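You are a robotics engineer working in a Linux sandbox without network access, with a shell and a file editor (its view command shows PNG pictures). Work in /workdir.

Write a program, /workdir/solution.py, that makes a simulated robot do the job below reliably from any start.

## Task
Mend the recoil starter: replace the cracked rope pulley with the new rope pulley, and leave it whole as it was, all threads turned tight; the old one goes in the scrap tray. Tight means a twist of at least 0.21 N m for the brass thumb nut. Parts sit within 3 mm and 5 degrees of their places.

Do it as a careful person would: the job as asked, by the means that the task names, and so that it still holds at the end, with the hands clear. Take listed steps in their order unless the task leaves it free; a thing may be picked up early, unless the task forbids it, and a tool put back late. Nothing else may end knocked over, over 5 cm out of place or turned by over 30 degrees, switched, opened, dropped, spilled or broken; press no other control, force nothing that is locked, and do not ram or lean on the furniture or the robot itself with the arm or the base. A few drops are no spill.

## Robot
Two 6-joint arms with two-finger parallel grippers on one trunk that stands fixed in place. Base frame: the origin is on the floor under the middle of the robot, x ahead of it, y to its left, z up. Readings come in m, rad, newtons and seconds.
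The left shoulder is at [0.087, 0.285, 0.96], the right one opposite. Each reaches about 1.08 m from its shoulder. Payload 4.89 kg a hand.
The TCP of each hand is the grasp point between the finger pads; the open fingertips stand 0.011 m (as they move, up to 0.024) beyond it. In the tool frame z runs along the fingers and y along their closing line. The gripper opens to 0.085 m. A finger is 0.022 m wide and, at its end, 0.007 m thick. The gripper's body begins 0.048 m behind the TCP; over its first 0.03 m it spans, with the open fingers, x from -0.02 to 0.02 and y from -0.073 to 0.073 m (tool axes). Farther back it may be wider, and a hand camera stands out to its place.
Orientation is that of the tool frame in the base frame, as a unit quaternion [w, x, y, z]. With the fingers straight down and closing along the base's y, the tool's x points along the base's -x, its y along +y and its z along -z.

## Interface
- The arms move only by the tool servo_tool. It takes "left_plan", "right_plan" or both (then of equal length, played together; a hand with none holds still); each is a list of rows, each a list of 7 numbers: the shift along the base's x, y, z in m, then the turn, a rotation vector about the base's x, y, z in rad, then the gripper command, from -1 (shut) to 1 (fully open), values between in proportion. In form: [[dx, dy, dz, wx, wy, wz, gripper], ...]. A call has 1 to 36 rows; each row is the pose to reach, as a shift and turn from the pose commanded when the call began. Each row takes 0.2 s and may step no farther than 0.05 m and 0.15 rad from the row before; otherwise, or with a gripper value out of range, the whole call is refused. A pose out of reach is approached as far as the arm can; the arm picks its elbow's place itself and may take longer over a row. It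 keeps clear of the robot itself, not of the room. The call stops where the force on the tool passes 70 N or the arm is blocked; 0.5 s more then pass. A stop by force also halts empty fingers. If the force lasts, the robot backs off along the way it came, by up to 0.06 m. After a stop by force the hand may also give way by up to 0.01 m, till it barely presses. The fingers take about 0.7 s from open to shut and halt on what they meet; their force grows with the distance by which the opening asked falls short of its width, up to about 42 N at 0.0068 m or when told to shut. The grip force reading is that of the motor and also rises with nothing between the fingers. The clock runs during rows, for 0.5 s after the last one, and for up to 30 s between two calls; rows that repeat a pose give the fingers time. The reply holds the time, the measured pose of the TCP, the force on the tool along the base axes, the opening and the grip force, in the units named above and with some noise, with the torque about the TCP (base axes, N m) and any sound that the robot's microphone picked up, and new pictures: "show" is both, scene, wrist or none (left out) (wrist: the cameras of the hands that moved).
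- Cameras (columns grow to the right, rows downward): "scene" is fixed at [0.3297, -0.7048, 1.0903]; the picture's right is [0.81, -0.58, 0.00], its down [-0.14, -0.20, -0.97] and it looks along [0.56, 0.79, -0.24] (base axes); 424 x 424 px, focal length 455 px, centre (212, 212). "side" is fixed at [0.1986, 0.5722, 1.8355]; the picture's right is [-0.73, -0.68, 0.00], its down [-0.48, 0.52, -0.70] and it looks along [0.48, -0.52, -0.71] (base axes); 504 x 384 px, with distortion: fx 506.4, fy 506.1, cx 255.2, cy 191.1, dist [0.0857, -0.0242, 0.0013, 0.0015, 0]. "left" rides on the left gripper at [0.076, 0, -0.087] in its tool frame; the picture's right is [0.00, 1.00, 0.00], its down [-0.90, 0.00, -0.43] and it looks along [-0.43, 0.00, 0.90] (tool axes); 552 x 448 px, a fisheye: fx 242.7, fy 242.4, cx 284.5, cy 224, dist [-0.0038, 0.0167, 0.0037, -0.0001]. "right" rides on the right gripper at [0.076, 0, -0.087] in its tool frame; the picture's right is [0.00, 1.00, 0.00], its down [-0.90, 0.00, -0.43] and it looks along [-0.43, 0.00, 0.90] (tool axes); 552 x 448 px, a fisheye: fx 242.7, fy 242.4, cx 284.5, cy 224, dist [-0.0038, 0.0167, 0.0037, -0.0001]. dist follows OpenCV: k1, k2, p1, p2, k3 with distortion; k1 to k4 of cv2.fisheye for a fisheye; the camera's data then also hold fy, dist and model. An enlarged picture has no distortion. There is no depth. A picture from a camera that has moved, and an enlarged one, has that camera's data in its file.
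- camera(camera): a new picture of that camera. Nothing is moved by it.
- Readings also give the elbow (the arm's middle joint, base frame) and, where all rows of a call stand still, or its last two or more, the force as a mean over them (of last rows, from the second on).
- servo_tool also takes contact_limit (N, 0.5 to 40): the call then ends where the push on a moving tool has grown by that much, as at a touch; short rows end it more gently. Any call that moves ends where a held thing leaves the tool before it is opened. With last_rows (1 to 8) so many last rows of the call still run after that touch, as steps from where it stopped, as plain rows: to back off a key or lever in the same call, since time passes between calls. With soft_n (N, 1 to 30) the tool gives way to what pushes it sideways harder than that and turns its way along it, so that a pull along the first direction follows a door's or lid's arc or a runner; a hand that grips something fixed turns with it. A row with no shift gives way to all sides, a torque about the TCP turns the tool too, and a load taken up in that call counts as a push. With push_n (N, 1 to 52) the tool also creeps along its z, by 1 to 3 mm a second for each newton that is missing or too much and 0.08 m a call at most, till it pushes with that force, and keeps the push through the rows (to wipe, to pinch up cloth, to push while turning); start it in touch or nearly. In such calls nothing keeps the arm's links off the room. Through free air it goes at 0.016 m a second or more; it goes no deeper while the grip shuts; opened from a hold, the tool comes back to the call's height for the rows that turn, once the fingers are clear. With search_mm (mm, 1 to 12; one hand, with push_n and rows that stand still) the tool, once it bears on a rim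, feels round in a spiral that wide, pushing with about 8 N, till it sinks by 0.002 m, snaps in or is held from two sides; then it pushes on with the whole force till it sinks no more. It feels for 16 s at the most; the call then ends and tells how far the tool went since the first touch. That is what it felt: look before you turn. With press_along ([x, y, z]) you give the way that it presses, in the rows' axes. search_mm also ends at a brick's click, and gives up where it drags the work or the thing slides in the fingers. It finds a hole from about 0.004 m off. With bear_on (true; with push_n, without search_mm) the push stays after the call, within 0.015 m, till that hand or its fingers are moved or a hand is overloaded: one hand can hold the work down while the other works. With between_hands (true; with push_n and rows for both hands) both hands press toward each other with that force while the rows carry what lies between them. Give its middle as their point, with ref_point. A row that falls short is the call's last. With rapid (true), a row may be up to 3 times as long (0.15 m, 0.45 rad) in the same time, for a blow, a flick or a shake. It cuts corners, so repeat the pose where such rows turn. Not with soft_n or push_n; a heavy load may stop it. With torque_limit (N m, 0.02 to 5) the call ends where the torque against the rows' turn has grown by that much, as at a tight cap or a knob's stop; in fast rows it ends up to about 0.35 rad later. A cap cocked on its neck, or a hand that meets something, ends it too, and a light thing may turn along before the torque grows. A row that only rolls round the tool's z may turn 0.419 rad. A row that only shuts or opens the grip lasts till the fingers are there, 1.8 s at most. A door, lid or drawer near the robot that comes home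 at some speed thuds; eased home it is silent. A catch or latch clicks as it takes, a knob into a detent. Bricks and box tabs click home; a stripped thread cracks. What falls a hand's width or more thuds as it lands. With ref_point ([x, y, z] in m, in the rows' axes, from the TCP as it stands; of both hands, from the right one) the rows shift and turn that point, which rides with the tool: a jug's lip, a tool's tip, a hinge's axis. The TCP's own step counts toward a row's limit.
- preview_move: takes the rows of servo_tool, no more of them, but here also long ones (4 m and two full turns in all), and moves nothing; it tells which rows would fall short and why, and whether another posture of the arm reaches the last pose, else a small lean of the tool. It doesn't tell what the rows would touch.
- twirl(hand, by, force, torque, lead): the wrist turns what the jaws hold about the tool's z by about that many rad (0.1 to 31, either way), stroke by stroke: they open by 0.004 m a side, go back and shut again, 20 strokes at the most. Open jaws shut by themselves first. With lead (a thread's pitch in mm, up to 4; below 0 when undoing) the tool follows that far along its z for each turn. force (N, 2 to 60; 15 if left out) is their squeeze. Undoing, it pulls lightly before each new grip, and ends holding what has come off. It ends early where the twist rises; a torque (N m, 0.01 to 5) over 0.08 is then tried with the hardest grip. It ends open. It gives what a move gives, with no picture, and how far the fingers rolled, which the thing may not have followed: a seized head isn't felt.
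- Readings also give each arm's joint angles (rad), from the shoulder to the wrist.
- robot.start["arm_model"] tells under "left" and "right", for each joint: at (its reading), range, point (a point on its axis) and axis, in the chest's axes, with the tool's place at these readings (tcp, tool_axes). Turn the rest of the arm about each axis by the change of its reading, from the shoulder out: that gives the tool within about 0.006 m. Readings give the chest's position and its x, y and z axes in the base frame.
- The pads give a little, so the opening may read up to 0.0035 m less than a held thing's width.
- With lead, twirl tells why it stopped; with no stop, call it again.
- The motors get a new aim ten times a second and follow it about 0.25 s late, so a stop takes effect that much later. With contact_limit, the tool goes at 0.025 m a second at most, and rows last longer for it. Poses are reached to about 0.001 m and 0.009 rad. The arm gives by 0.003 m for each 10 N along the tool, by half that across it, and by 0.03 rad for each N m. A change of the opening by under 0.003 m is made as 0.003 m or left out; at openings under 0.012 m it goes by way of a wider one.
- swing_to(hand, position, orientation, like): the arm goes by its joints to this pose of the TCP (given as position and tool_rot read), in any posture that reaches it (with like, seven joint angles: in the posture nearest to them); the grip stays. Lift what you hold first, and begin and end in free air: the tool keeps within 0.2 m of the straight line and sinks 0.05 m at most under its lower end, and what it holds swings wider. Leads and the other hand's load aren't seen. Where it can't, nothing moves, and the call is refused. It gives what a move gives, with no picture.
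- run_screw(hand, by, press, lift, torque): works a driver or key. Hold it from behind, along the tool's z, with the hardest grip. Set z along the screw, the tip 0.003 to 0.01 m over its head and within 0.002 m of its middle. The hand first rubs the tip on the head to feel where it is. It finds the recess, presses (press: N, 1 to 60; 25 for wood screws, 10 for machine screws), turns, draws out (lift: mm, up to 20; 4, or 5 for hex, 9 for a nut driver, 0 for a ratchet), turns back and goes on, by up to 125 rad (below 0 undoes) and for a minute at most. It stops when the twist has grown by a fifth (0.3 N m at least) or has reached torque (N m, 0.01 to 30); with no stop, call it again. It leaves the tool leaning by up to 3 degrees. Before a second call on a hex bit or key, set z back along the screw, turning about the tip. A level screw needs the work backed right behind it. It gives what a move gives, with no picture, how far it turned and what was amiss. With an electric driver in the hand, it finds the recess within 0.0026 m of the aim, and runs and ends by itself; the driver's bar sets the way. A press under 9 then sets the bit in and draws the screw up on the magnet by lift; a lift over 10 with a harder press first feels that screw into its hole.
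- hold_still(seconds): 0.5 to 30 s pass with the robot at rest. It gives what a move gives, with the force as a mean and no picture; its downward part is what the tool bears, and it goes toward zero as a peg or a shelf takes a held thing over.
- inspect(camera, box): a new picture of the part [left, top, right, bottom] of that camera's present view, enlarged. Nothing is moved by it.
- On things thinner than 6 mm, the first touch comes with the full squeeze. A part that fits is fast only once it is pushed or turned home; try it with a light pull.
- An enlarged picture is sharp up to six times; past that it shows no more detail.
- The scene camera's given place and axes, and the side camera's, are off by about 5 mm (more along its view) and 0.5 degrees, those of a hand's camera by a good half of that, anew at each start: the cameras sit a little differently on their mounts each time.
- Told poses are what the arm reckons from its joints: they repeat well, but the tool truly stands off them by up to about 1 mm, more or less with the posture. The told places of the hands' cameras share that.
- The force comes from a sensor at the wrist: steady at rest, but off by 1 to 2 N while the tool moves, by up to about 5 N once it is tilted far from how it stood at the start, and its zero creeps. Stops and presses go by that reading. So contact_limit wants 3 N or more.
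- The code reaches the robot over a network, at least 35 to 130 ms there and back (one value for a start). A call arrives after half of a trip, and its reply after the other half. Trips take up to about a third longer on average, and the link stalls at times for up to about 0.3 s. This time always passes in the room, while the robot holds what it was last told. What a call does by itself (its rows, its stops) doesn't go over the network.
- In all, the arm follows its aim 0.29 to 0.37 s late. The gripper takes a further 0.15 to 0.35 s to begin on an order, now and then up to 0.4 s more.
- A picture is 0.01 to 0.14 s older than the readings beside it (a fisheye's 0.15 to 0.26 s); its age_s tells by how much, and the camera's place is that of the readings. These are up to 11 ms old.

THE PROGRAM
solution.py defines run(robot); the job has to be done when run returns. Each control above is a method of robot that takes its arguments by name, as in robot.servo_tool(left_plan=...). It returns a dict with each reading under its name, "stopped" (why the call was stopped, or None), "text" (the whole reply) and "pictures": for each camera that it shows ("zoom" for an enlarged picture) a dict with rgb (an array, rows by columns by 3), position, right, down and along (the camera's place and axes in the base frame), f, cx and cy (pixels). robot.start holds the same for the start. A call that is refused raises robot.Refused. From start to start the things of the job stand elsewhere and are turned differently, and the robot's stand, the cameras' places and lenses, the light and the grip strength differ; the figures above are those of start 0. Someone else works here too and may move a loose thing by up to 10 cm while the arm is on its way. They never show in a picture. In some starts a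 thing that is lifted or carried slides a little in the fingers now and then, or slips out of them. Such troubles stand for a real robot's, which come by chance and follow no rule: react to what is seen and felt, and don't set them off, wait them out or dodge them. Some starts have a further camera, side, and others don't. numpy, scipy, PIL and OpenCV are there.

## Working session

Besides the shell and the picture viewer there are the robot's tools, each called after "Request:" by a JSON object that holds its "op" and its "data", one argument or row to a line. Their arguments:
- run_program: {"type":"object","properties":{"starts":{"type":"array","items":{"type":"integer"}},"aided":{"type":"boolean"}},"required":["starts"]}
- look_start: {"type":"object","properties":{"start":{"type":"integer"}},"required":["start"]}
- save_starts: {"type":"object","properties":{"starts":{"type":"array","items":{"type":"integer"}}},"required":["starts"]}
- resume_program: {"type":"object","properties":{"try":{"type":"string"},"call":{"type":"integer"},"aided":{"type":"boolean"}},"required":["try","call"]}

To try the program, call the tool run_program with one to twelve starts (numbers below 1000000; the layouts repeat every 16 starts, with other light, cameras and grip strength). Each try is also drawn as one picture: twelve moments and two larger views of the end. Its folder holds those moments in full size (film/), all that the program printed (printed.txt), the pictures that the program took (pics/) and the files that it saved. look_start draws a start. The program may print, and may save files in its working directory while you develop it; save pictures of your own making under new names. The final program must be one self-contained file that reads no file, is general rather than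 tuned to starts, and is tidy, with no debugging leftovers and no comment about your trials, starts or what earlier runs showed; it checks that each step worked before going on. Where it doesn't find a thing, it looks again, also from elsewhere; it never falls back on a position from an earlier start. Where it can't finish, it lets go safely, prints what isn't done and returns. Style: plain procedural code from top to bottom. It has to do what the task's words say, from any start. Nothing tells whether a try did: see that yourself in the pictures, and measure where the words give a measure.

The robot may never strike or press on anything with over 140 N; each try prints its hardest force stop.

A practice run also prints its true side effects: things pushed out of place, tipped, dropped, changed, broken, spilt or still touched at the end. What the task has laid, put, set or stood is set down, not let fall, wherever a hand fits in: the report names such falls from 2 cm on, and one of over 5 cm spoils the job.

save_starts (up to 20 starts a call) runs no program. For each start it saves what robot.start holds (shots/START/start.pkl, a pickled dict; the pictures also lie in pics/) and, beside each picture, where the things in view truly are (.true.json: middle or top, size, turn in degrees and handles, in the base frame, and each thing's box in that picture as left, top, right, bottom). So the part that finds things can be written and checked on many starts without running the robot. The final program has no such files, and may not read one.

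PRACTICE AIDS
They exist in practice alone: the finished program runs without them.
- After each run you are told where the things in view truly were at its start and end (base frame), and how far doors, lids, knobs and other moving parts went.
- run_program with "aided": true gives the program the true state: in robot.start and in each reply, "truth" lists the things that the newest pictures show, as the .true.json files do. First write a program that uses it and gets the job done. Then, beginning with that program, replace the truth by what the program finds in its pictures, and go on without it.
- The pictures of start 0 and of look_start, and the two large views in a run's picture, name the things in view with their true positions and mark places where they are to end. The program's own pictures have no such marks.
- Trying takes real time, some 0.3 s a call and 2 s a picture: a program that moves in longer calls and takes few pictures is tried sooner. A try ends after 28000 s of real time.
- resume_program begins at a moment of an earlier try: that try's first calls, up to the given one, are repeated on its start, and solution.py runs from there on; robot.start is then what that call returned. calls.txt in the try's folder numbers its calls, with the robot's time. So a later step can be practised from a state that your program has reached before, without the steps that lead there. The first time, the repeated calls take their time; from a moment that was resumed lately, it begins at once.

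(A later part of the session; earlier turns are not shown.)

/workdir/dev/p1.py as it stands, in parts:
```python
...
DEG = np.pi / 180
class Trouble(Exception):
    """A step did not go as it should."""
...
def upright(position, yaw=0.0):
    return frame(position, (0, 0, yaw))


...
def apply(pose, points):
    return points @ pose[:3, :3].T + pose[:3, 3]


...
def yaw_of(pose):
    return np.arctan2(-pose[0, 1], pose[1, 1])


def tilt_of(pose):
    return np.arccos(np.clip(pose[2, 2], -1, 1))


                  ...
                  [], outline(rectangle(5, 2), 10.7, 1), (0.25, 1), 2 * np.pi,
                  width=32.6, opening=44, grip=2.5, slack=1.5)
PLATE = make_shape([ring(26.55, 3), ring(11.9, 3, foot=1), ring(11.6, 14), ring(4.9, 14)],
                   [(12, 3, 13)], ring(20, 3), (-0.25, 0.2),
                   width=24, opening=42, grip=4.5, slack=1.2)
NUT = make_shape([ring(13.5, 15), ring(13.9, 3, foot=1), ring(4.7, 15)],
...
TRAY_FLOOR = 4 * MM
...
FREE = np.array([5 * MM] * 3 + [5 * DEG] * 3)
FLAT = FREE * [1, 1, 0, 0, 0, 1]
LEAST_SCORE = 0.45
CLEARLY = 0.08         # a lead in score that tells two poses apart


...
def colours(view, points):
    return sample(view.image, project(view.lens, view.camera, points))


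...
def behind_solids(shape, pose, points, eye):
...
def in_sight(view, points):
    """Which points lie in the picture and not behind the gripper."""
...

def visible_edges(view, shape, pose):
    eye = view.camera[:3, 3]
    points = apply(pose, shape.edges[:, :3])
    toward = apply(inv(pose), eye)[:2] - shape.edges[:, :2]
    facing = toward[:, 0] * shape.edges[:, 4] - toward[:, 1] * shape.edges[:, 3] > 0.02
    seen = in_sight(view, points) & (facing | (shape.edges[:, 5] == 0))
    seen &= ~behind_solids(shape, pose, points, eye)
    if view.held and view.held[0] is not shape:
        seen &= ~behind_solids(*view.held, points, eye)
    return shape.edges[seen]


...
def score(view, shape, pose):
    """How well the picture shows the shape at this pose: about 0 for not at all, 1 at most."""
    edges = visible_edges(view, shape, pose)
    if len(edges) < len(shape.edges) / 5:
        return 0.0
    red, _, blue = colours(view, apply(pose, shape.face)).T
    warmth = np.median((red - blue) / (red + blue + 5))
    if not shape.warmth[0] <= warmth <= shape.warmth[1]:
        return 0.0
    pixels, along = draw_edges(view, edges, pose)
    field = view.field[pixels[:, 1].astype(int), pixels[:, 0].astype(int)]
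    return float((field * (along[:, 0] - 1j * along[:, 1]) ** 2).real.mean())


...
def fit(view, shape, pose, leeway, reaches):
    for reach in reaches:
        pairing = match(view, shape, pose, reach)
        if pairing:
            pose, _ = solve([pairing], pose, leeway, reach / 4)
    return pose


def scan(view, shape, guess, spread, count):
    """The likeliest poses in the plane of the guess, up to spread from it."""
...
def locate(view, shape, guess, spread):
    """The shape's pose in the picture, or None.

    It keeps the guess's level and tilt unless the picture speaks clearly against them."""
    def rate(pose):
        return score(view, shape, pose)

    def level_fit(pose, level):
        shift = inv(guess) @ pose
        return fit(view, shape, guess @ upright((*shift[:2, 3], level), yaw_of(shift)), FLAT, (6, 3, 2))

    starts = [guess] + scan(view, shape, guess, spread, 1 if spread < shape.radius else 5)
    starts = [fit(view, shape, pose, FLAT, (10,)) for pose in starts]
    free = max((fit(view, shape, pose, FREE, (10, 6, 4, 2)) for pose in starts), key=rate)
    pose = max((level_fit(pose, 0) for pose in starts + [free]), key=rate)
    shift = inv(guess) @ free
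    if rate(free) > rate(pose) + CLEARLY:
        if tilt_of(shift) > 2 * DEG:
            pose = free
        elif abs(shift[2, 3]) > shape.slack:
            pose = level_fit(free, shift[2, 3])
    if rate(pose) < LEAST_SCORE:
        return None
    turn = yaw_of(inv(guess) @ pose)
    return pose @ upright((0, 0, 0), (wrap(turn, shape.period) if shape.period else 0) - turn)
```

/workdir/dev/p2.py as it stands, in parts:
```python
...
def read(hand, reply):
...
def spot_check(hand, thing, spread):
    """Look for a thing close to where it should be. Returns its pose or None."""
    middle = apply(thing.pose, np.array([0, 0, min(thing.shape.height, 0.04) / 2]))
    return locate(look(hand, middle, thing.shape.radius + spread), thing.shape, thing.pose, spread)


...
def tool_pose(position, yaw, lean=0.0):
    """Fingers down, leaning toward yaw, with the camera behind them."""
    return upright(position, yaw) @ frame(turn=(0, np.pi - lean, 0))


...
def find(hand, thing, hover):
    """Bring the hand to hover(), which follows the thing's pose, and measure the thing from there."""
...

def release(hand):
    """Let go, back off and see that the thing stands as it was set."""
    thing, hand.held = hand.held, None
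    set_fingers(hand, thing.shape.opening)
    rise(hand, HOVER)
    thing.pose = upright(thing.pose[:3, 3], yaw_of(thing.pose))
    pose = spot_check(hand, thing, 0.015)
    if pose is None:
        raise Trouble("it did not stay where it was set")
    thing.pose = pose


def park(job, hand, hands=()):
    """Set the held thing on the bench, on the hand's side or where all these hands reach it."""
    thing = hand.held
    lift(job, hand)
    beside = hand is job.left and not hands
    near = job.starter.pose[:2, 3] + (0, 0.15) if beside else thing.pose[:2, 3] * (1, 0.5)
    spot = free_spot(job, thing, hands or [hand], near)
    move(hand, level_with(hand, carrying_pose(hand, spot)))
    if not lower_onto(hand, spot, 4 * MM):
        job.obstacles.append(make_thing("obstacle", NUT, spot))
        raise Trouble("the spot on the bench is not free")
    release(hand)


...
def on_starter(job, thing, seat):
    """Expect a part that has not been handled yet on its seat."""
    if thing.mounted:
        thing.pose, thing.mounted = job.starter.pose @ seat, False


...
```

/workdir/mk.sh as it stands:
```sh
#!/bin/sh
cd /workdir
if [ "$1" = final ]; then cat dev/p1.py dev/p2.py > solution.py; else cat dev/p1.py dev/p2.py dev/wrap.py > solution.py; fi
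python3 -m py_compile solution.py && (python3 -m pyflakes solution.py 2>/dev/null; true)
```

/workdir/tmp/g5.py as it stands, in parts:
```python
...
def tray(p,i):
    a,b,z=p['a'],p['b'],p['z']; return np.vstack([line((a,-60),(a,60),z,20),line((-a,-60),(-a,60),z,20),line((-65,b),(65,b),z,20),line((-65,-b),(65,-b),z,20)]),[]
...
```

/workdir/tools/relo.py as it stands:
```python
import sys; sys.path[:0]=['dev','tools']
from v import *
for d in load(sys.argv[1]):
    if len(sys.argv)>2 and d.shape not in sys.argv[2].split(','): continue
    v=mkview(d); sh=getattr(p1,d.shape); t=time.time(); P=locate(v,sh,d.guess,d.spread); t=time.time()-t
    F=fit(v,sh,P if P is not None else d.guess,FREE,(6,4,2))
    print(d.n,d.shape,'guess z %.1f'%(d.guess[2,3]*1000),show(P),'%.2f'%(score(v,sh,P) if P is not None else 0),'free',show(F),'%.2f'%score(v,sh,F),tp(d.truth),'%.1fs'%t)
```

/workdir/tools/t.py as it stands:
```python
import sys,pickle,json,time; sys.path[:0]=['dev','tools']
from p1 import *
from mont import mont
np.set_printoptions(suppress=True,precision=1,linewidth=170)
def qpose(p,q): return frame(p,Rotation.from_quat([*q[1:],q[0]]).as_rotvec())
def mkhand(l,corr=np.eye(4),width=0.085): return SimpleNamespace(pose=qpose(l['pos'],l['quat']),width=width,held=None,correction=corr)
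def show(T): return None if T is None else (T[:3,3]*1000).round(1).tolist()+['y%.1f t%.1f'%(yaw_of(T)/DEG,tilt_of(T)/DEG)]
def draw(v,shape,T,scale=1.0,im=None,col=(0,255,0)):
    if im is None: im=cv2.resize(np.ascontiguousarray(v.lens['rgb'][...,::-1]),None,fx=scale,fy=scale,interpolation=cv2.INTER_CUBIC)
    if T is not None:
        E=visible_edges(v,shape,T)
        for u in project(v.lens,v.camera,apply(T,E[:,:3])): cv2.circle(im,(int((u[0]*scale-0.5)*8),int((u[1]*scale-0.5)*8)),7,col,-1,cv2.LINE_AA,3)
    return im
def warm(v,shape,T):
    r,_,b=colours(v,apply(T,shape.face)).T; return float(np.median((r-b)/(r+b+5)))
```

View /tmp/v.png

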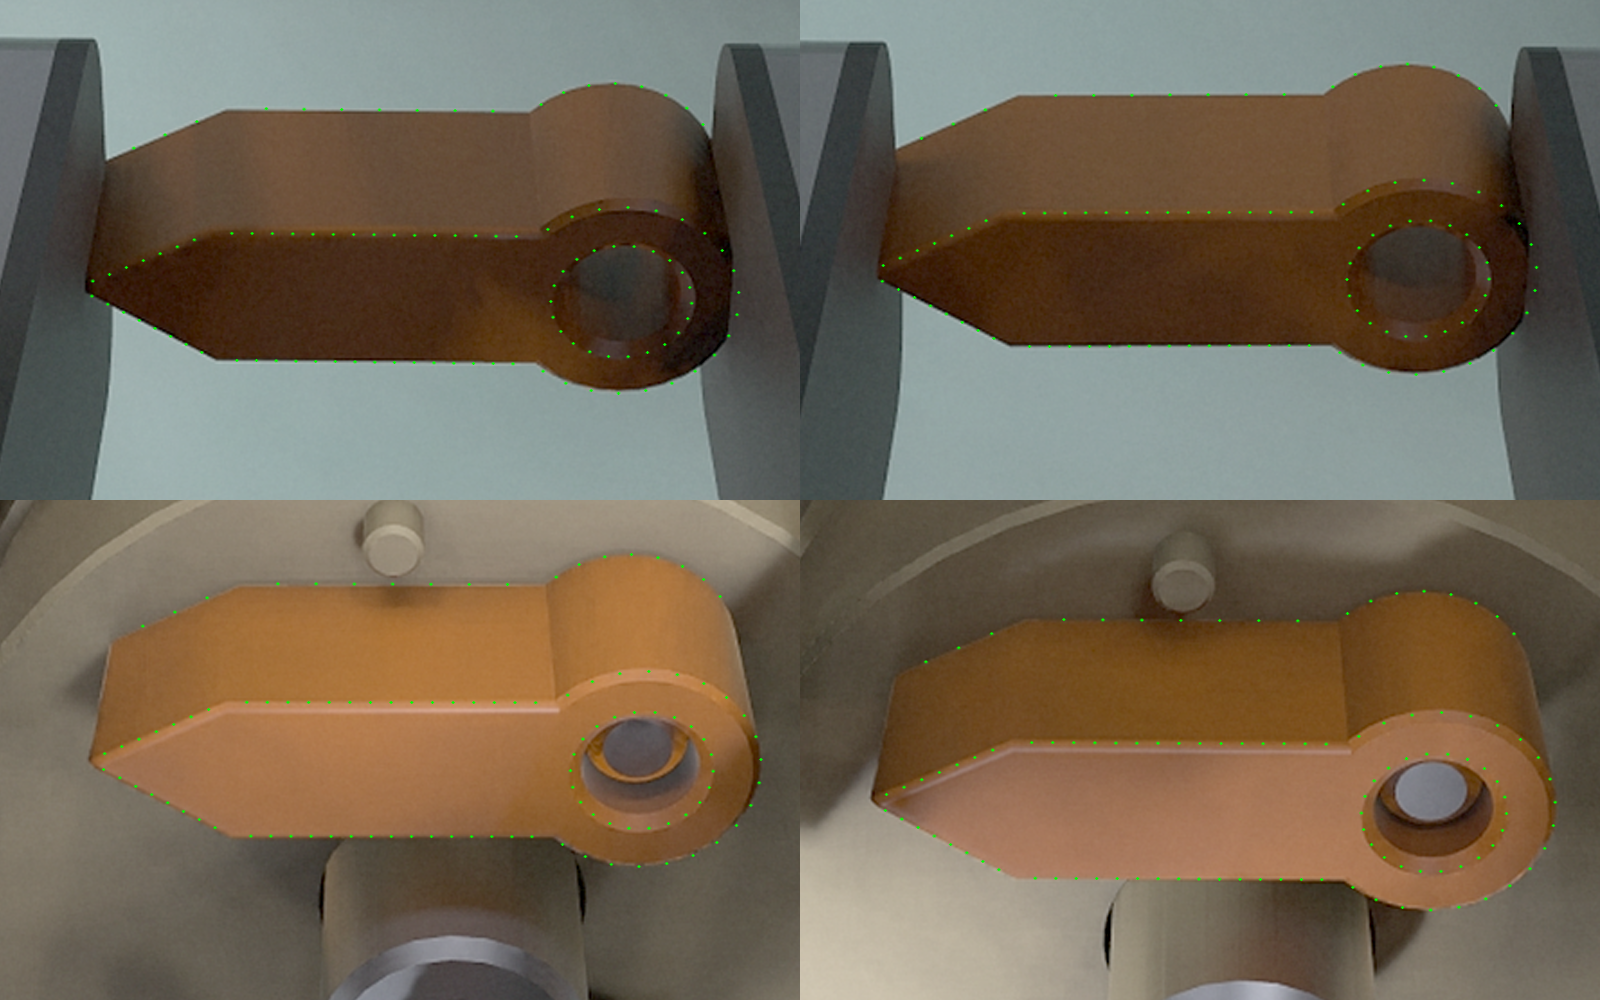

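```bash
cd /workdir && python3 - <<'EOF'
p=open('dev/p1.py').read()
a=p.index("    starts = [guess] + scan(")
b=p.index("    if rate(pose) < LEAST_SCORE:")
p=p[:a]+'''    starts = [guess] + scan(view, shape, guess, spread, 1 if spread < shape.radius else 5)
    starts = [fit(view, shape, pose, FLAT, (10,)) for pose in starts]
    free = max((fit(view, shape, pose, FREE, (10, 6, 4, 2)) for pose in starts), key=rate)
    shift = inv(guess) @ free
    poses = [level_fit(pose, 0) for pose in starts + [free]]
    if abs(shift[2, 3]) > shape.slack:
        poses.append(level_fit(free, shift[2, 3]))
    if tilt_of(shift) > max(2 * DEG, shape.slack / shape.radius):
        poses.append(free)
    pose = max(poses, key=rate)
'''+p[b:]
p=p.replace("CLEARLY = 0.08         # a lead in score that tells two poses apart\n","")
p=p.replace("unless the picture speaks clearly against them","unless the picture speaks against them")
p=p.replace("grip=2.5, slack=1.5)","grip=2.5, slack=1.1)").replace("grip=4.5, slack=1.2","grip=4.5, slack=0.9")
open('dev/p1.py','w').write(p)
q=open('dev/p2.py').read()
def rep(a,b):
    global q
    assert q.count(a)>=1,(a,q.count(a))
    q=q.replace(a,b)
rep('''def release(hand):
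    """Let go, back off and see that the thing stands as it was set."""''','''def release(hand, level):
    """Let go, back off and see that the thing stands at this level as it was set."""''')
rep('''    thing.pose = upright(thing.pose[:3, 3], yaw_of(thing.pose))
    pose = spot_check(hand, thing, 0.015)''','''    thing.pose = upright((*thing.pose[:2, 3], level), yaw_of(thing.pose))
    pose = spot_check(hand, thing, 0.015)''')
rep('''        raise Trouble("the spot on the bench is not free")
    release(hand)''','''        raise Trouble("the spot on the bench is not free")
    release(hand, spot[2])''')
rep('''    release(hand)
    pose = spot_check(hand, tray''','''    release(hand, tray.pose[2, 3] + TRAY_FLOOR)
    pose = spot_check(hand, tray''')
rep("    release(hand)\n    check_seated","    release(hand, seat[2, 3])\n    check_seated")
rep('''    if thing.mounted:
        thing.pose, thing.mounted''','''    if thing.mounted:
        find(job.left, job.starter, lambda: tool_pose(job.starter.pose[:3, 3] + (0, 0, 0.15), 0))
        thing.pose, thing.mounted''')
open('dev/p2.py','w').write(q)
EOF
./mk.sh
```

```text
(no output)
```

Request:
{"op": "run_program", "data": {
  "starts": [0],
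  "aided": true
}}

```text
start 0: the program ran to its end; ended at 833 s after 504 calls; force stops 0; side effects: none; picture: runs/017_start0/film.png
truly, at the start (base frame, m): new rope pulley middle [0.928, -0.298, 0.766], turned -67.0 degrees; pawl middle [0.864, 0.126, 0.802], turned 28.0 degrees; pawl middle [0.846, 0.154, 0.802], turned -152.0 degrees; friction plate middle [0.855, 0.14, 0.816], turned -90.0 degrees; brass thumb nut middle [0.855, 0.14, 0.83], turned -90.0 degrees; cracked rope pulley middle [0.855, 0.14, 0.786], turned -90.0 degrees; scrap top [0.806, -0.07, 0.75], turned 59.0 degrees; scrap tray middle [0.806, -0.07, 0.759], turned 59.0 degrees; starter housing middle [0.855, 0.14, 0.789], turned -90.0 degrees
truly, at the end (base frame, m): new rope pulley middle [0.903, 0.391, 0.76], turned -89.0 degrees; pawl middle [0.819, 0.37, 0.745], turned -89.0 degrees; pawl middle [0.787, 0.298, 0.745], turned -89.0 degrees; friction plate middle [0.923, 0.298, 0.747], turned -90.0 degrees; brass thumb nut middle [0.855, 0.31, 0.747], turned -96.0 degrees; cracked rope pulley middle [0.806, -0.07, 0.77], turned -90.0 degrees; scrap top [0.806, -0.07, 0.75], turned 59.0 degrees
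fit the new pulley: the starter is nowhere to be seen.
fit the new pulley: the starter is nowhere to be seen.
fit the new pulley: the starter is nowhere to be seen.
fit the new pulley: the starter cannot be made out from close by.
fit the new pulley: the starter cannot be made out from close by.
fit the new pulley: the starter is nowhere to be seen.
Not done: fit the new pulley; fit the first pawl; fit the second pawl; fit the friction plate; fit and tighten the thumb nut
```

```bash
cd /workdir && export OMP_NUM_THREADS=1; grep -n "persist\|TROUBLE" runs/017_start0/log.txt | cut -c1-120 | head -14; awk '$1>=165 && $1<=245' runs/017_start0/log.txt | grep -v "^ *[0-9]* *[0-9.]* *\. " | cut -c1-170
```

```text
1:  0    0.0 > persist  find the parts 
33: 28   44.0 > persist  take off the thumb nut 
105: 88  172.7 > persist  take off the friction plate  friction plate 
131:108  204.2 > persist  take off the first pawl  pawl 
157:128  237.2 > persist  take off the second pawl  pawl 
185:150  272.9 > persist  lay the cracked pulley in the tray 
212:172  306.7 > persist  fit the new pulley 
300:249  424.9   ! TROUBLE search the starter is nowhere to be seen
341:282  479.8   ! TROUBLE search the starter is nowhere to be seen
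382:315  535.3   ! TROUBLE search the starter is nowhere to be seen
587:492  804.7   ! TROUBLE search the starter is nowhere to be seen
602:502  827.3 > persist  withdraw 
605:504  832.8 > persist  withdraw 
165  294.3   locate OLD_PULLEY guess (803.8 -69.6 838.0 y-0.4 t0.1) -> (803.6 -69.2 838.0 y-0.5 t0.1) s0.85 true (804 -69 838 y-90 t0)
168  302.9  > release left 
171  306.7   locate OLD_PULLEY guess (805.4 -70.5 750.0 y0.0 t0.0) -> (805.6 -70.4 750.0 y-0.0 t0.0) s0.93 true (806 -70 750 y-90 t0)
172  306.7  locate TRAY guess (805.4 -70.6 746.0 y58.7 t0.0) -> (805.6 -70.6 746.0 y58.7 t0.0) s0.90 true (806 -70 746 y59 t0)
172  306.7 > persist  fit the new pulley 
172  306.7  > hand_over  new pulley right left
172  306.7   > map_bench 
179  320.1   > reach_for right new pulley 
179  320.1    > calibrate right new pulley   
181  322.8     locate NEW_PULLEY guess (930.3 -298.0 743.1 y23.3 t0.0) -> (928.7 -296.8 743.8 y22.7 t0.0) s0.91 true (928 -298 746 y-67 t0)
184  326.0     locate NEW_PULLEY guess (928.7 -296.8 743.8 y22.7 t0.0) -> (929.6 -299.3 743.8 y22.7 t0.0) s0.85 true (928 -298 746 y-67 t0)
187  329.8     locate NEW_PULLEY guess (928.7 -296.8 743.8 y22.7 t0.0) -> (926.7 -297.3 743.8 y22.7 t0.0) s0.87 true (928 -298 746 y-67 t0)
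190  332.9     locate NEW_PULLEY guess (928.7 -296.8 743.8 y22.7 t0.0) -> (928.9 -297.2 743.8 y22.7 t0.0) s0.90 true (928 -298 746 y-67 t0)
197  344.3    locate NEW_PULLEY guess (928.0 -298.5 745.6 y22.7 t0.0) -> (927.8 -298.3 745.6 y22.7 t0.0) s0.90 true (928 -298 746 y-67 t0)
200  349.1    locate NEW_PULLEY guess (927.8 -298.3 745.6 y22.7 t0.0) -> (928.0 -298.6 745.6 y22.7 t0.0) s0.84 true (928 -298 746 y-67 t0)
201  350.7   > close_on right new pulley
202  352.4   > park  right 
204  356.7    > lower_onto right  
205  356.7     locate NEW_PULLEY guess (679.3 -186.3 786.5 y-0.0 t0.2) -> (679.4 -186.7 786.5 y-0.2 t0.2) s0.85 true (679 -186 786 y-90 t0)
208  363.0    > release right 
211  366.3     locate NEW_PULLEY guess (679.1 -185.6 740.0 y-0.2 t0.0) -> (678.9 -185.4 740.0 y-0.2 t0.0) s0.86 true (679 -185 740 y-90 t0)
213  371.6  > reach_for left new pulley 
216  377.7   locate NEW_PULLEY guess (678.9 -185.4 740.0 y-0.2 t0.0) -> (678.6 -185.2 740.0 y-0.8 t0.0) s0.87 true (679 -185 740 y-90 t0)
219  382.4   locate NEW_PULLEY guess (678.6 -185.2 740.0 y-0.8 t0.0) -> (678.5 -185.3 740.0 y-0.8 t0.0) s0.89 true (679 -185 740 y-90 t0)
220  384.0  > close_on left new pulley
225  392.4  locate HOUSING guess (854.7 139.9 746.0 y-0.5 t0.0) -> None s0.00 true (855 140 746 y-90 t0)
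225  392.4  > search left starter 
228  396.4   locate HOUSING guess (854.7 139.9 746.0 y-0.5 t0.0) -> None s0.00 true (855 140 746 y-90 t0)
230  398.7   locate HOUSING guess (854.7 259.9 746.0 y-0.5 t0.0) -> None s0.00 true (855 140 746 y-90 t0)
232  401.8   locate HOUSING guess (854.7 19.9 746.0 y-0.5 t0.0) -> None s0.00 true (855 140 746 y-90 t0)
234  404.6   locate HOUSING guess (734.7 139.9 746.0 y-0.5 t0.0) -> None s0.00 true (855 140 746 y-90 t0)
236  407.5   locate HOUSING guess (954.7 139.9 746.0 y-0.5 t0.0) -> (854.7 140.2 746.0 y-0.5 t0.0) s0.94 true (855 140 746 y-90 t0)
238  409.8  locate HOUSING guess (854.7 140.2 746.0 y-0.5 t0.0) -> None s0.00 true (855 140 746 y-90 t0)
238  409.8  > search left starter 
241  413.8   locate HOUSING guess (854.7 140.2 746.0 y-0.5 t0.0) -> None s0.00 true (855 140 746 y-90 t0)
243  416.1   locate HOUSING guess (854.7 260.2 746.0 y-0.5 t0.0) -> None s0.00 true (855 140 746 y-90 t0)
245  419.2   locate HOUSING guess (854.7 20.2 746.0 y-0.5 t0.0) -> None s0.00 true (855 140 746 y-90 t0)
```

```bash
cd /workdir && export OMP_NUM_THREADS=1; python3 tools/v.py runs/017_start0 225,228,236,205,219,211
```

```text
205 NEW_PULLEY (552, 552, 3) [679.4, -186.7, 786.5, 'y-0.2 t0.2'] (679 -186 786 y-90 t0)
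211 NEW_PULLEY (552, 552, 3) [678.9, -185.4, 740.0, 'y-0.2 t0.0'] (679 -185 740 y-90 t0)
219 NEW_PULLEY (552, 552, 3) [678.5, -185.3, 740.0, 'y-0.8 t0.0'] (679 -185 740 y-90 t0)
225 HOUSING (552, 552, 3) None (855 140 746 y-90 t0)
228 HOUSING (552, 552, 3) None (855 140 746 y-90 t0)
236 HOUSING (552, 552, 3) [854.7, 140.2, 746.0, 'y-0.5 t0.0'] (855 140 746 y-90 t0)
```

View /tmp/v.png

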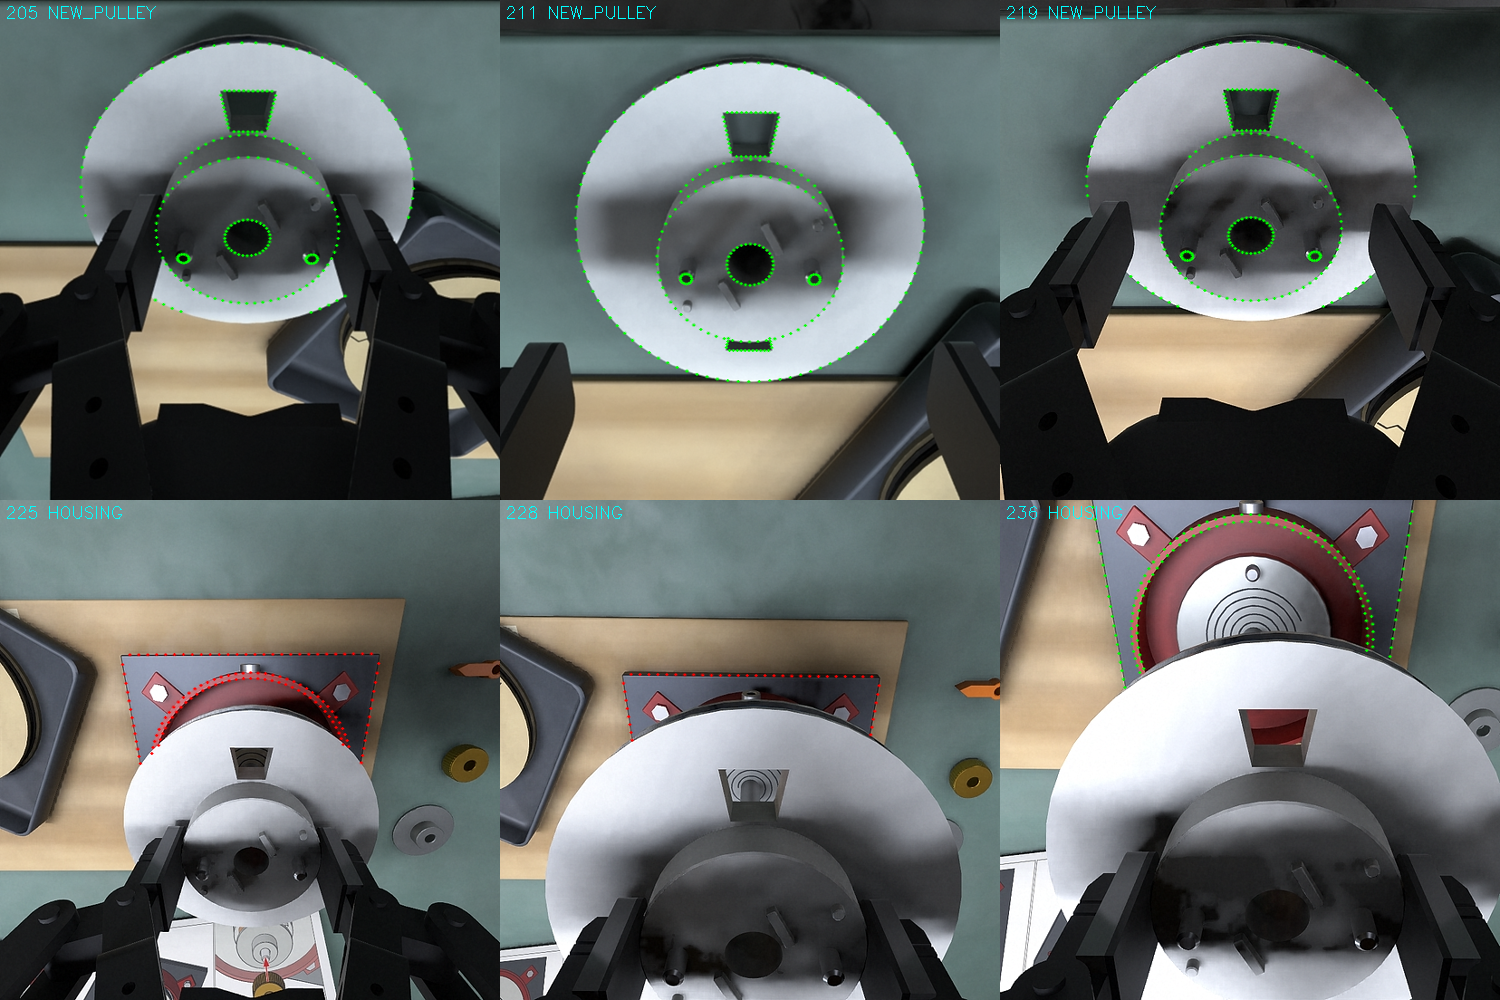

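```bash
cd /workdir && python3 - <<'EOF'
p=open('dev/p1.py').read()
def rep(a,b):
    global p
    assert p.count(a)==1,(a,p.count(a))
    p=p.replace(a,b)
rep('''def visible_edges(view, shape, pose):
    eye = view.camera[:3, 3]
    points = apply(pose, shape.edges[:, :3])
    toward = apply(inv(pose), eye)[:2] - shape.edges[:, :2]
    facing = toward[:, 0] * shape.edges[:, 4] - toward[:, 1] * shape.edges[:, 3] > 0.02
    seen = in_sight(view, points) & (facing | (shape.edges[:, 5] == 0))
    seen &= ~behind_solids(shape, pose, points, eye)
    if view.held and view.held[0] is not shape:
        seen &= ~behind_solids(*view.held, points, eye)
    return shape.edges[seen]
''','''def unhidden(view, shape, pose, points):
    """Which of the shape's points are in sight, past the shape itself and a held thing."""
    points, eye = apply(pose, points), view.camera[:3, 3]
    seen = in_sight(view, points) & ~behind_solids(shape, pose, points, eye)
    if view.held and view.held[0] is not shape:
        seen &= ~behind_solids(*view.held, points, eye)
    return seen


def visible_edges(view, shape, pose):
    edges = shape.edges
    toward = apply(inv(pose), view.camera[:3, 3])[:2] - edges[:, :2]
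    facing = toward[:, 0] * edges[:, 4] - toward[:, 1] * edges[:, 3] > 0.02
    return edges[unhidden(view, shape, pose, edges[:, :3]) & (facing | (edges[:, 5] == 0))]
''')
rep('''    if len(edges) < len(shape.edges) / 5:
        return 0.0
    red, _, blue = colours(view, apply(pose, shape.face)).T
''','''    face = shape.face[unhidden(view, shape, pose, shape.face)]
    if len(edges) < len(shape.edges) / 5 or len(face) == 0:
        return 0.0
    red, _, blue = colours(view, apply(pose, face)).T
''')
open('dev/p1.py','w').write(p)
EOF
export OMP_NUM_THREADS=1; python3 tools/relo.py runs/017_start0 HOUSING | head -12; ./mk.sh
```

```text
30 HOUSING guess z 746.0 [854.9, 139.6, 746.0, 'y-0.4 t0.0'] 0.94 free [854.9, 139.7, 746.0, 'y-0.4 t0.1'] 0.94 (855 140 746 y-90 t0) 0.2s
91 HOUSING guess z 746.0 [854.8, 139.7, 746.0, 'y-0.5 t0.0'] 0.92 free [854.7, 139.7, 746.2, 'y-0.4 t0.3'] 0.92 (855 140 746 y-90 t0) 0.2s
111 HOUSING guess z 746.0 [854.8, 140.0, 746.0, 'y-0.5 t0.0'] 0.91 free [854.7, 139.9, 746.1, 'y-0.5 t0.3'] 0.92 (855 140 746 y-90 t0) 0.2s
131 HOUSING guess z 746.0 [854.6, 140.0, 746.0, 'y-0.5 t0.0'] 0.92 free [854.5, 140.0, 746.0, 'y-0.4 t0.2'] 0.92 (855 140 746 y-90 t0) 0.2s
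153 HOUSING guess z 746.0 [854.7, 139.9, 746.0, 'y-0.5 t0.0'] 0.91 free [854.7, 139.9, 746.0, 'y-0.4 t0.2'] 0.91 (855 140 746 y-90 t0) 0.2s
225 HOUSING guess z 746.0 [854.7, 139.6, 746.0, 'y-0.1 t0.0'] 0.87 free [855.2, 139.7, 747.0, 'y-0.1 t0.8'] 0.88 (855 140 746 y-90 t0) 0.2s
228 HOUSING guess z 746.0 None 0.00 free [855.2, 139.7, 746.5, 'y-0.5 t0.2'] 0.00 (855 140 746 y-90 t0) 0.2s
230 HOUSING guess z 746.0 [825.0, 159.5, 740.5, 'y87.9 t8.6'] 0.55 free [825.0, 159.5, 742.7, 'y87.9 t8.2'] 0.56 (855 140 746 y-90 t0) 0.5s
232 HOUSING guess z 746.0 [858.3, 112.7, 738.0, 'y-2.9 t3.2'] 0.47 free [858.2, 112.7, 738.2, 'y-2.9 t3.3'] 0.47 (855 140 746 y-90 t0) 0.6s
234 HOUSING guess z 746.0 None 0.00 free [735.8, 138.2, 745.8, 'y-0.6 t1.6'] 0.00 (855 140 746 y-90 t0) 0.4s
236 HOUSING guess z 746.0 [854.7, 140.2, 746.0, 'y-0.5 t0.0'] 0.94 free [854.5, 140.3, 746.0, 'y-0.5 t0.2'] 0.94 (855 140 746 y-90 t0) 0.3s
238 HOUSING guess z 746.0 [854.9, 139.9, 746.0, 'y-0.2 t0.0'] 0.90 free [855.5, 140.0, 747.0, 'y-0.1 t1.0'] 0.90 (855 140 746 y-90 t0) 0.2sException ignored on flushing sys.stdout:
BrokenPipeError: [Errno 32] Broken pipe
```

Request:
{"op": "run_program", "data": {
  "starts": [0],
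  "aided": true
}}

```text
start 0: the program ran to its end; ended at 643 s after 373 calls; force stops 0; side effects: none; picture: runs/018_start0/film.png
truly, at the start (base frame, m): new rope pulley middle [0.928, -0.298, 0.766], turned -67.0 degrees; pawl middle [0.864, 0.126, 0.802], turned 28.0 degrees; pawl middle [0.846, 0.154, 0.802], turned -152.0 degrees; friction plate middle [0.855, 0.14, 0.816], turned -90.0 degrees; brass thumb nut middle [0.855, 0.14, 0.83], turned -90.0 degrees; cracked rope pulley middle [0.855, 0.14, 0.786], turned -90.0 degrees; scrap top [0.806, -0.07, 0.75], turned 59.0 degrees; scrap tray middle [0.806, -0.07, 0.759], turned 59.0 degrees; starter housing middle [0.855, 0.14, 0.789], turned -90.0 degrees
truly, at the end (base frame, m): new rope pulley middle [0.855, 0.141, 0.786], turned -90.0 degrees; pawl middle [0.865, 0.127, 0.802], turned 28.0 degrees; pawl middle [0.846, 0.156, 0.802], turned -152.0 degrees; friction plate middle [0.856, 0.141, 0.816], turned -90.0 degrees; brass thumb nut middle [0.855, 0.141, 0.83], turned 33.0 degrees; cracked rope pulley middle [0.806, -0.07, 0.77], turned -89.0 degrees; scrap top [0.806, -0.069, 0.75], turned 59.0 degrees
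The starter is mended.
```

```bash
cd /workdir && awk '$1>=221' runs/018_start0/log.txt | sed 's/stopped in row/STOP/; s/(left hand): the force on the tool changed.*//; s/{.contact_limit.: /CL/' | cut -c1-150 | grep -v "> close_on\|> reach_for" | awk '$1<=245 || ($1>=255 && $1<=268) || ($1>=306 && $1<=335) || $1>=352'
```

```text
221  383.0   locate NEW_PULLEY guess (679.2 -185.6 740.1 y0.1 t0.0) -> (678.9 -184.7 740.1 y-0.6 t0.0) s0.89 true (679 -185 740 y-90 t0)
222  384.6   . l (679.7 -185.2 824.1 y-0.9 t0.2) w80.0 F [0.5, 0.2, 1.2] Tz 0.03 j0.60   
223  387.8   . l (678.9 -184.7 779.3 y-0.9 t0.2) w80.0 F [-0.3, 0.2, 0.3] Tz 0.03 j0.60 CL3.0}  
224  387.8   locate NEW_PULLEY guess (678.9 -184.7 740.1 y-0.6 t0.0) -> (678.8 -185.0 740.1 y-0.6 t0.0) s0.87 true (679 -185 740 y-90 t0)
225  389.4   . l (678.9 -184.7 778.8 y-0.5 t0.1) w80.3 F [0.1, 0.5, 1.0] Tz 0.01 j0.61   
226  391.1   . l (678.9 -184.7 779.0 y-0.5 t0.3) w57.9 F [0.7, 1.1, 0.8] Tz 0.0 j0.61   
227  392.7  . l (679.0 -185.0 824.3 y-0.5 t0.1) w57.9 F [0.4, 0.5, -1.4] Tz 0.0 j0.61   
228  394.4  . l (679.2 -184.7 877.8 y-0.5 t0.1) w57.9 F [-0.1, 0.6, -0.7] Tz 0.02 j0.61   
229  397.7  . l (854.8 140.6 876.7 y-0.5 t0.3) w57.9 F [0.1, 0.3, -1.2] Tz 0.02 j0.17   
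230  397.7  locate HOUSING guess (854.7 140.5 746.1 y-0.6 t0.0) -> (854.9 140.4 746.1 y-0.3 t0.0) s0.91 true (855 140 746 y-90 t0)
230  397.7  > slide_on left  
231  397.7   locate NEW_PULLEY guess (854.7 140.5 837.8 y-0.6 t0.2) -> (854.6 141.6 837.8 y-0.6 t0.2) s0.82 true (855 142 837 y-90 t0)
232  399.7   . l (854.9 139.5 876.9 y-0.0 t0.1) w57.9 F [0.1, 0.3, -0.4] Tz 0.0 j0.18   
233  402.0   . l (855.2 139.4 850.7 y-0.0 t0.2) w57.9 F [0.3, 0.9, -0.5] Tz 0.02 j0.18 CL3.0}  
234  403.4   . l (855.2 139.4 850.7 y-0.0 t0.1) w57.9 F [0.3, 0.6, -0.7] Tz 0.02 j0.18   
235  409.3   . l (855.2 139.5 804.9 y-0.0 t0.2) w57.9 F [-0.7, 0.5, 1.2] Tz 0.01 j0.18 CL3.0} STOP 27 
235  409.3  > release left 
236  410.9   . l (855.1 139.5 804.9 y-0.0 t0.2) w80.3 F [-0.5, 0.8, 0.5] Tz 0.01 j0.18   
237  412.6   . l (855.1 139.7 864.7 y-0.0 t0.2) w80.3 F [0.1, 0.7, 0.5] Tz 0.0 j0.18   
238  412.6   locate NEW_PULLEY guess (855.0 140.4 766.1 y-0.2 t0.0) -> (854.9 140.3 766.1 y-0.2 t0.0) s0.81 true (855 140 766 y-90 t0)
238  412.6 > persist  fit the first pawl  pawl 
239  414.6   . l (855.1 139.7 864.7 y-0.0 t0.2) w44.5 F [0.1, 0.7, 0.6] Tz 0.01 j0.18   
240  416.9   . l (786.2 297.8 826.4 y-0.0 t0.1) w44.5 F [0.4, 0.5, 0.3] Tz 0.02 j-0.02   
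241  416.9   locate PAWL guess (786.5 297.8 740.1 y-89.9 t0.0) -> (786.8 297.5 740.1 y-89.9 t0.0) s0.90 true (787 298 740 y-89 t0)
242  418.9   . l (786.5 297.5 811.3 y-0.0 t0.1) w44.5 F [0.3, 0.8, 0.4] Tz 0.02 j-0.02   
243  422.0   . l (787.2 297.4 765.8 y-0.0 t0.1) w44.5 F [0.2, 0.4, 0.7] Tz 0.02 j-0.02 CL3.0}  
244  422.0   locate PAWL guess (786.8 297.5 740.1 y-89.9 t0.0) -> (786.6 297.4 740.1 y-89.9 t0.0) s0.76 true (787 298 740 y-89 t0)
245  423.8   . l (787.2 297.4 765.9 y-0.0 t0.1) w44.5 F [0.5, 0.5, 0.4] Tz 0.01 j-0.02   
255  438.2   . l (845.6 153.5 834.9 y-61.5 t0.2) w32.6 F [0.0, 0.4, 0.6] Tz 0.02 j-0.91   
256  439.8   . l (846.7 153.7 830.9 y-61.5 t0.5) w32.6 F [-0.1, -0.5, 1.1] Tz 0.02 j-0.91 CL3.0} STOP 5 
257  441.1   . l (846.7 153.7 834.8 y-61.5 t0.5) w32.6 F [-0.3, 0.5, 0.4] Tz 0.01 j-0.91   
258  441.1   locate PAWL guess (846.3 154.7 808.9 y-152.0 t0.4) -> (846.3 154.4 808.9 y-151.6 t0.4) s0.86 true (847 154 809 y-151 t0)
259  442.8   . l (846.7 153.6 834.7 y-62.3 t0.4) w32.6 F [-0.1, 0.4, 0.3] Tz 0.01 j-0.92   
260  444.4   . l (846.0 154.0 830.5 y-62.3 t0.4) w32.6 F [0.3, 0.3, 0.2] Tz 0.01 j-0.92 CL3.0} STOP 5 
261  445.7   . l (846.2 153.9 834.7 y-62.3 t0.4) w32.6 F [0.4, 0.6, 0.7] Tz 0.01 j-0.92   
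262  445.7   locate PAWL guess (846.1 154.6 808.8 y-152.4 t0.4) -> (846.1 154.6 808.8 y-152.2 t0.4) s0.84 true (846 155 808 y-152 t0)
263  447.4   . l (845.5 154.6 834.7 y-62.3 t0.2) w32.6 F [0.0, 0.1, 0.3] Tz 0.01 j-0.93   
264  449.9   . l (845.4 154.3 823.1 y-62.3 t0.2) w32.6 F [0.5, 0.2, 1.0] Tz 0.01 j-0.93 CL3.0} STOP 10 
264  449.9  > release left 
265  451.5   . l (845.4 154.3 823.1 y-62.3 t0.2) w44.5 F [0.5, 0.0, 0.5] Tz 0.03 j-0.93   
266  453.3   . l (845.6 154.4 883.1 y-62.3 t0.2) w44.5 F [0.0, 0.6, 0.2] Tz 0.01 j-0.93   
267  453.3   locate PAWL guess (845.2 154.8 797.1 y-152.2 t0.0) -> (845.4 155.0 797.1 y-152.2 t0.0) s0.94 true (845 155 797 y-152 t0)
267  453.3 > persist  fit the second pawl  pawl 
268  454.7   . l (845.5 154.4 883.0 y-62.3 t0.2) w44.5 F [-0.3, 0.3, 0.4] Tz 0.01 j-0.93   
306  513.0   . l (855.1 139.5 837.8 y0.0 t0.3) w41.9 F [0.2, 0.1, 0.7] Tz 0.02 j0.18   
307  514.8   . l (855.0 139.7 898.0 y0.0 t0.3) w41.9 F [0.3, 0.3, 0.2] Tz 0.0 j0.18   
308  514.8   locate PLATE guess (855.2 140.1 809.1 y-0.5 t0.0) -> (855.0 140.5 809.1 y-0.5 t0.0) s0.83 true (855 140 809 y-90 t0)
308  514.8 > persist  fit and tighten the thumb nut 
308  514.8  > start_thread  left thumb nut
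309  516.9    . l (855.0 139.7 897.9 y0.0 t0.3) w45.1 F [0.4, 0.2, 0.4] Tz 0.0 j0.18   
310  519.2    . l (854.6 310.2 826.4 y-0.1 t0.1) w45.1 F [0.6, 0.0, -0.2] Tz 0.02 j-0.03   
311  519.2    locate NUT guess (854.8 309.7 740.1 y175.2 t0.0) -> (854.7 309.6 740.1 y175.2 t0.0) s0.80 true (855 310 740 y-97 t0)
312  521.1    . l (854.7 309.8 811.3 y-0.1 t0.1) w45.1 F [-0.2, 0.4, -0.1] Tz 0.02 j-0.03   
313  524.0    . l (854.6 309.2 766.6 y-0.1 t0.1) w45.1 F [-0.3, 0.3, 0.9] Tz 0.02 j-0.03 CL3.0}  
314  524.0    locate NUT guess (854.7 309.6 740.1 y175.2 t0.0) -> (855.0 309.8 740.1 y175.2 t0.0) s0.73 true (855 310 740 y-97 t0)
315  525.7    . l (855.3 310.1 766.8 y-0.1 t0.1) w45.1 F [-0.4, 0.4, 0.3] Tz 0.01 j-0.03   
316  528.1    . l (855.3 310.0 766.9 y-0.1 t0.1) w27.5 F [-0.6, 0.9, 0.6] Tz 0.02 j-0.03   
317  529.6   . l (855.1 310.0 812.2 y-0.1 t0.1) w27.5 F [0.4, 0.6, -0.6] Tz 0.01 j-0.03   
318  531.4   . l (855.3 310.1 865.0 y-0.1 t0.1) w27.5 F [0.4, 0.8, -0.2] Tz 0.0 j-0.03   
319  533.5   . l (855.3 140.1 865.2 y-0.1 t0.1) w27.5 F [0.0, 0.6, 0.3] Tz 0.01 j0.18   
320  533.5   locate HOUSING guess (854.9 140.3 746.1 y-0.5 t0.0) -> (854.8 140.4 746.1 y-0.4 t0.0) s0.95 true (855 140 746 y-90 t0)
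321  533.5   locate NUT guess (855.0 139.9 838.4 y175.2 t0.0) -> (854.7 140.8 838.4 y175.2 t0.0) s0.71 true (855 141 838 y-98 t0)
322  536.4   . l (855.3 140.4 864.7 y154.8 t0.1) w27.5 F [-0.6, 1.0, -0.4] Tz 0.01 j2.88   
323  537.7   . l (854.6 141.1 863.4 y154.8 t0.2) w27.5 F [-0.6, 0.5, -0.4] Tz 0.01 j2.88   
324  539.4   . l (853.9 140.3 857.3 y154.8 t0.0) w27.2 F [-0.3, 0.9, 0.7] Tz 0.02 j2.88 CL3.0} STOP 6 
325  540.7   . l (853.9 140.2 857.3 y154.9 t0.1) w27.2 F [-0.1, 1.2, 3.5] Tz 0.05 j2.88   
326  544.4   . l (853.8 139.6 856.1 y-175.3 t0.1) w27.2 F [-1.7, -0.4, 3.6] Tz 0.05 j-2.88 {'torque_limit': 0.1}  
327  546.1   . l (853.8 139.6 856.1 y-175.6 t0.2) w27.2 F [0.4, 0.4, 1.1] Tz 0.02 j-2.88 CL4.0} STOP 6 
328  547.6  . l (853.8 139.6 856.1 y-175.6 t0.2) w38.4 F [0.0, 0.9, 0.9] Tz 0.01 j-2.88   
329  551.4  . l (853.8 139.8 856.0 y154.8 t0.2) w38.4 F [0.0, 0.0, 0.7] Tz 0.01 j2.88   
330  552.7  . l (854.4 140.8 856.2 y154.7 t0.2) w38.4 F [-0.2, -0.1, 0.8] Tz 0.0 j2.88   
331  554.3   . l (854.1 140.3 856.3 y154.7 t0.3) w27.2 F [-2.0, -3.3, 0.3] Tz 0.02 j2.88   
332  558.0  . l (854.0 140.0 854.9 y-175.2 t0.3) w27.2 F [-2.5, -1.1, -0.1] Tz 0.04 j-2.88 {'torque_limit': 0.1}  
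333  559.5  . l (854.6 140.7 855.0 y-175.3 t0.3) w38.4 F [-0.7, 0.4, 0.0] Tz 0.02 j-2.88   
334  563.3  . l (854.6 140.8 854.9 y155.2 t0.2) w38.4 F [0.4, 0.2, -0.2] Tz 0.0 j2.89   
335  564.6  . l (855.1 140.4 854.2 y155.0 t0.2) w38.4 F [0.4, 1.2, 0.2] Tz 0.0 j2.88   
352  606.5  . l (854.4 140.1 849.3 y-175.2 t0.1) w27.2 F [-1.9, 0.4, 0.6] Tz 0.05 j-2.88 {'torque_limit': 0.1}  
353  608.0  . l (854.8 140.8 849.5 y-175.3 t0.1) w38.4 F [0.1, 1.4, -0.2] Tz 0.02 j-2.88   
354  611.8  . l (854.9 141.0 849.5 y155.0 t0.1) w38.4 F [0.4, 0.3, 0.4] Tz 0.01 j2.88   
355  613.1  . l (854.9 140.9 849.6 y154.9 t0.1) w38.4 F [0.4, 0.3, 0.3] Tz 0.0 j2.88   
356  614.9   . l (854.6 140.3 849.7 y154.9 t0.0) w27.2 F [-0.2, 0.0, 0.3] Tz 0.01 j2.88   
357  617.9  . l (854.6 140.3 849.0 y-33.4 t0.1) w27.2 F [-1.1, 0.7, 0.4] Tz -0.15 j-0.40 {'torque_limit': 0.1} STOP 10 (left hand): the torque grew by
357  617.9  > tighten left thumb nut
358  619.5   . l (854.6 140.3 849.0 y-32.0 t0.1) w38.4 F [-0.3, 0.7, -0.3] Tz 0.02 j-0.38   
359  620.8   . l (854.7 140.3 849.2 y26.9 t0.1) w38.4 F [0.6, 0.4, 0.7] Tz 0.0 j0.65   
360  622.1   . l (854.7 140.4 849.2 y27.9 t0.1) w38.4 F [-0.2, 0.2, 0.6] Tz 0.01 j0.67   
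361  623.9    . l (854.9 140.3 849.1 y27.9 t0.1) w27.2 F [0.4, -0.8, 1.0] Tz 0.01 j0.67   
362  625.2   . l (854.9 140.3 849.1 y26.6 t0.2) w27.2 F [-0.6, 0.5, 1.3] Tz 0.19 j0.64   
363  626.6   . l (855.0 140.3 849.1 y24.8 t0.2) w27.2 F [1.0, 0.5, 0.4] Tz 0.18 j0.61   
364  627.9   . l (855.0 140.3 849.1 y23.1 t0.2) w27.2 F [-0.6, 1.1, 1.6] Tz 0.21 j0.58   
365  629.2   . l (855.0 140.3 849.1 y21.4 t0.2) w26.9 F [0.3, 0.3, 0.6] Tz 0.2 j0.55   
366  630.6   . l (855.1 140.3 849.1 y19.8 t0.1) w26.9 F [0.0, 0.0, 0.4] Tz 0.24 j0.52   
367  631.9   . l (855.1 140.3 849.1 y18.1 t0.1) w27.2 F [-0.2, 1.3, 0.5] Tz 0.32 j0.50   
368  633.3   . l (855.2 140.4 849.1 y16.4 t0.1) w27.2 F [-0.1, -0.2, 0.0] Tz 0.37 j0.47   
368  633.3  > release left 
369  634.8   . l (855.2 140.4 849.1 y15.9 t0.1) w44.5 F [0.2, 0.3, -0.4] Tz 0.01 j0.46   
370  636.5   . l (855.1 140.3 909.0 y15.9 t0.1) w44.5 F [-0.6, 0.4, 0.1] Tz 0.01 j0.46   
371  636.5   locate NUT guess (855.1 140.5 823.1 y-11.4 t0.0) -> (854.8 140.8 823.1 y-11.4 t0.0) s0.83 true (855 141 823 y33 t0)
371  636.5 > persist  withdraw 
372  639.0  . l (855.1 140.3 988.6 y15.9 t0.1) w44.5 F [0.0, 0.5, 0.2] Tz 0.0 j0.46   
373  642.8  . l (509.8 419.5 1049.4 y-0.3 t0.3) w44.5 F [0.2, 0.3, -0.2] Tz 0.01 j-0.30   
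373  642.8 > persist  withdraw 
```

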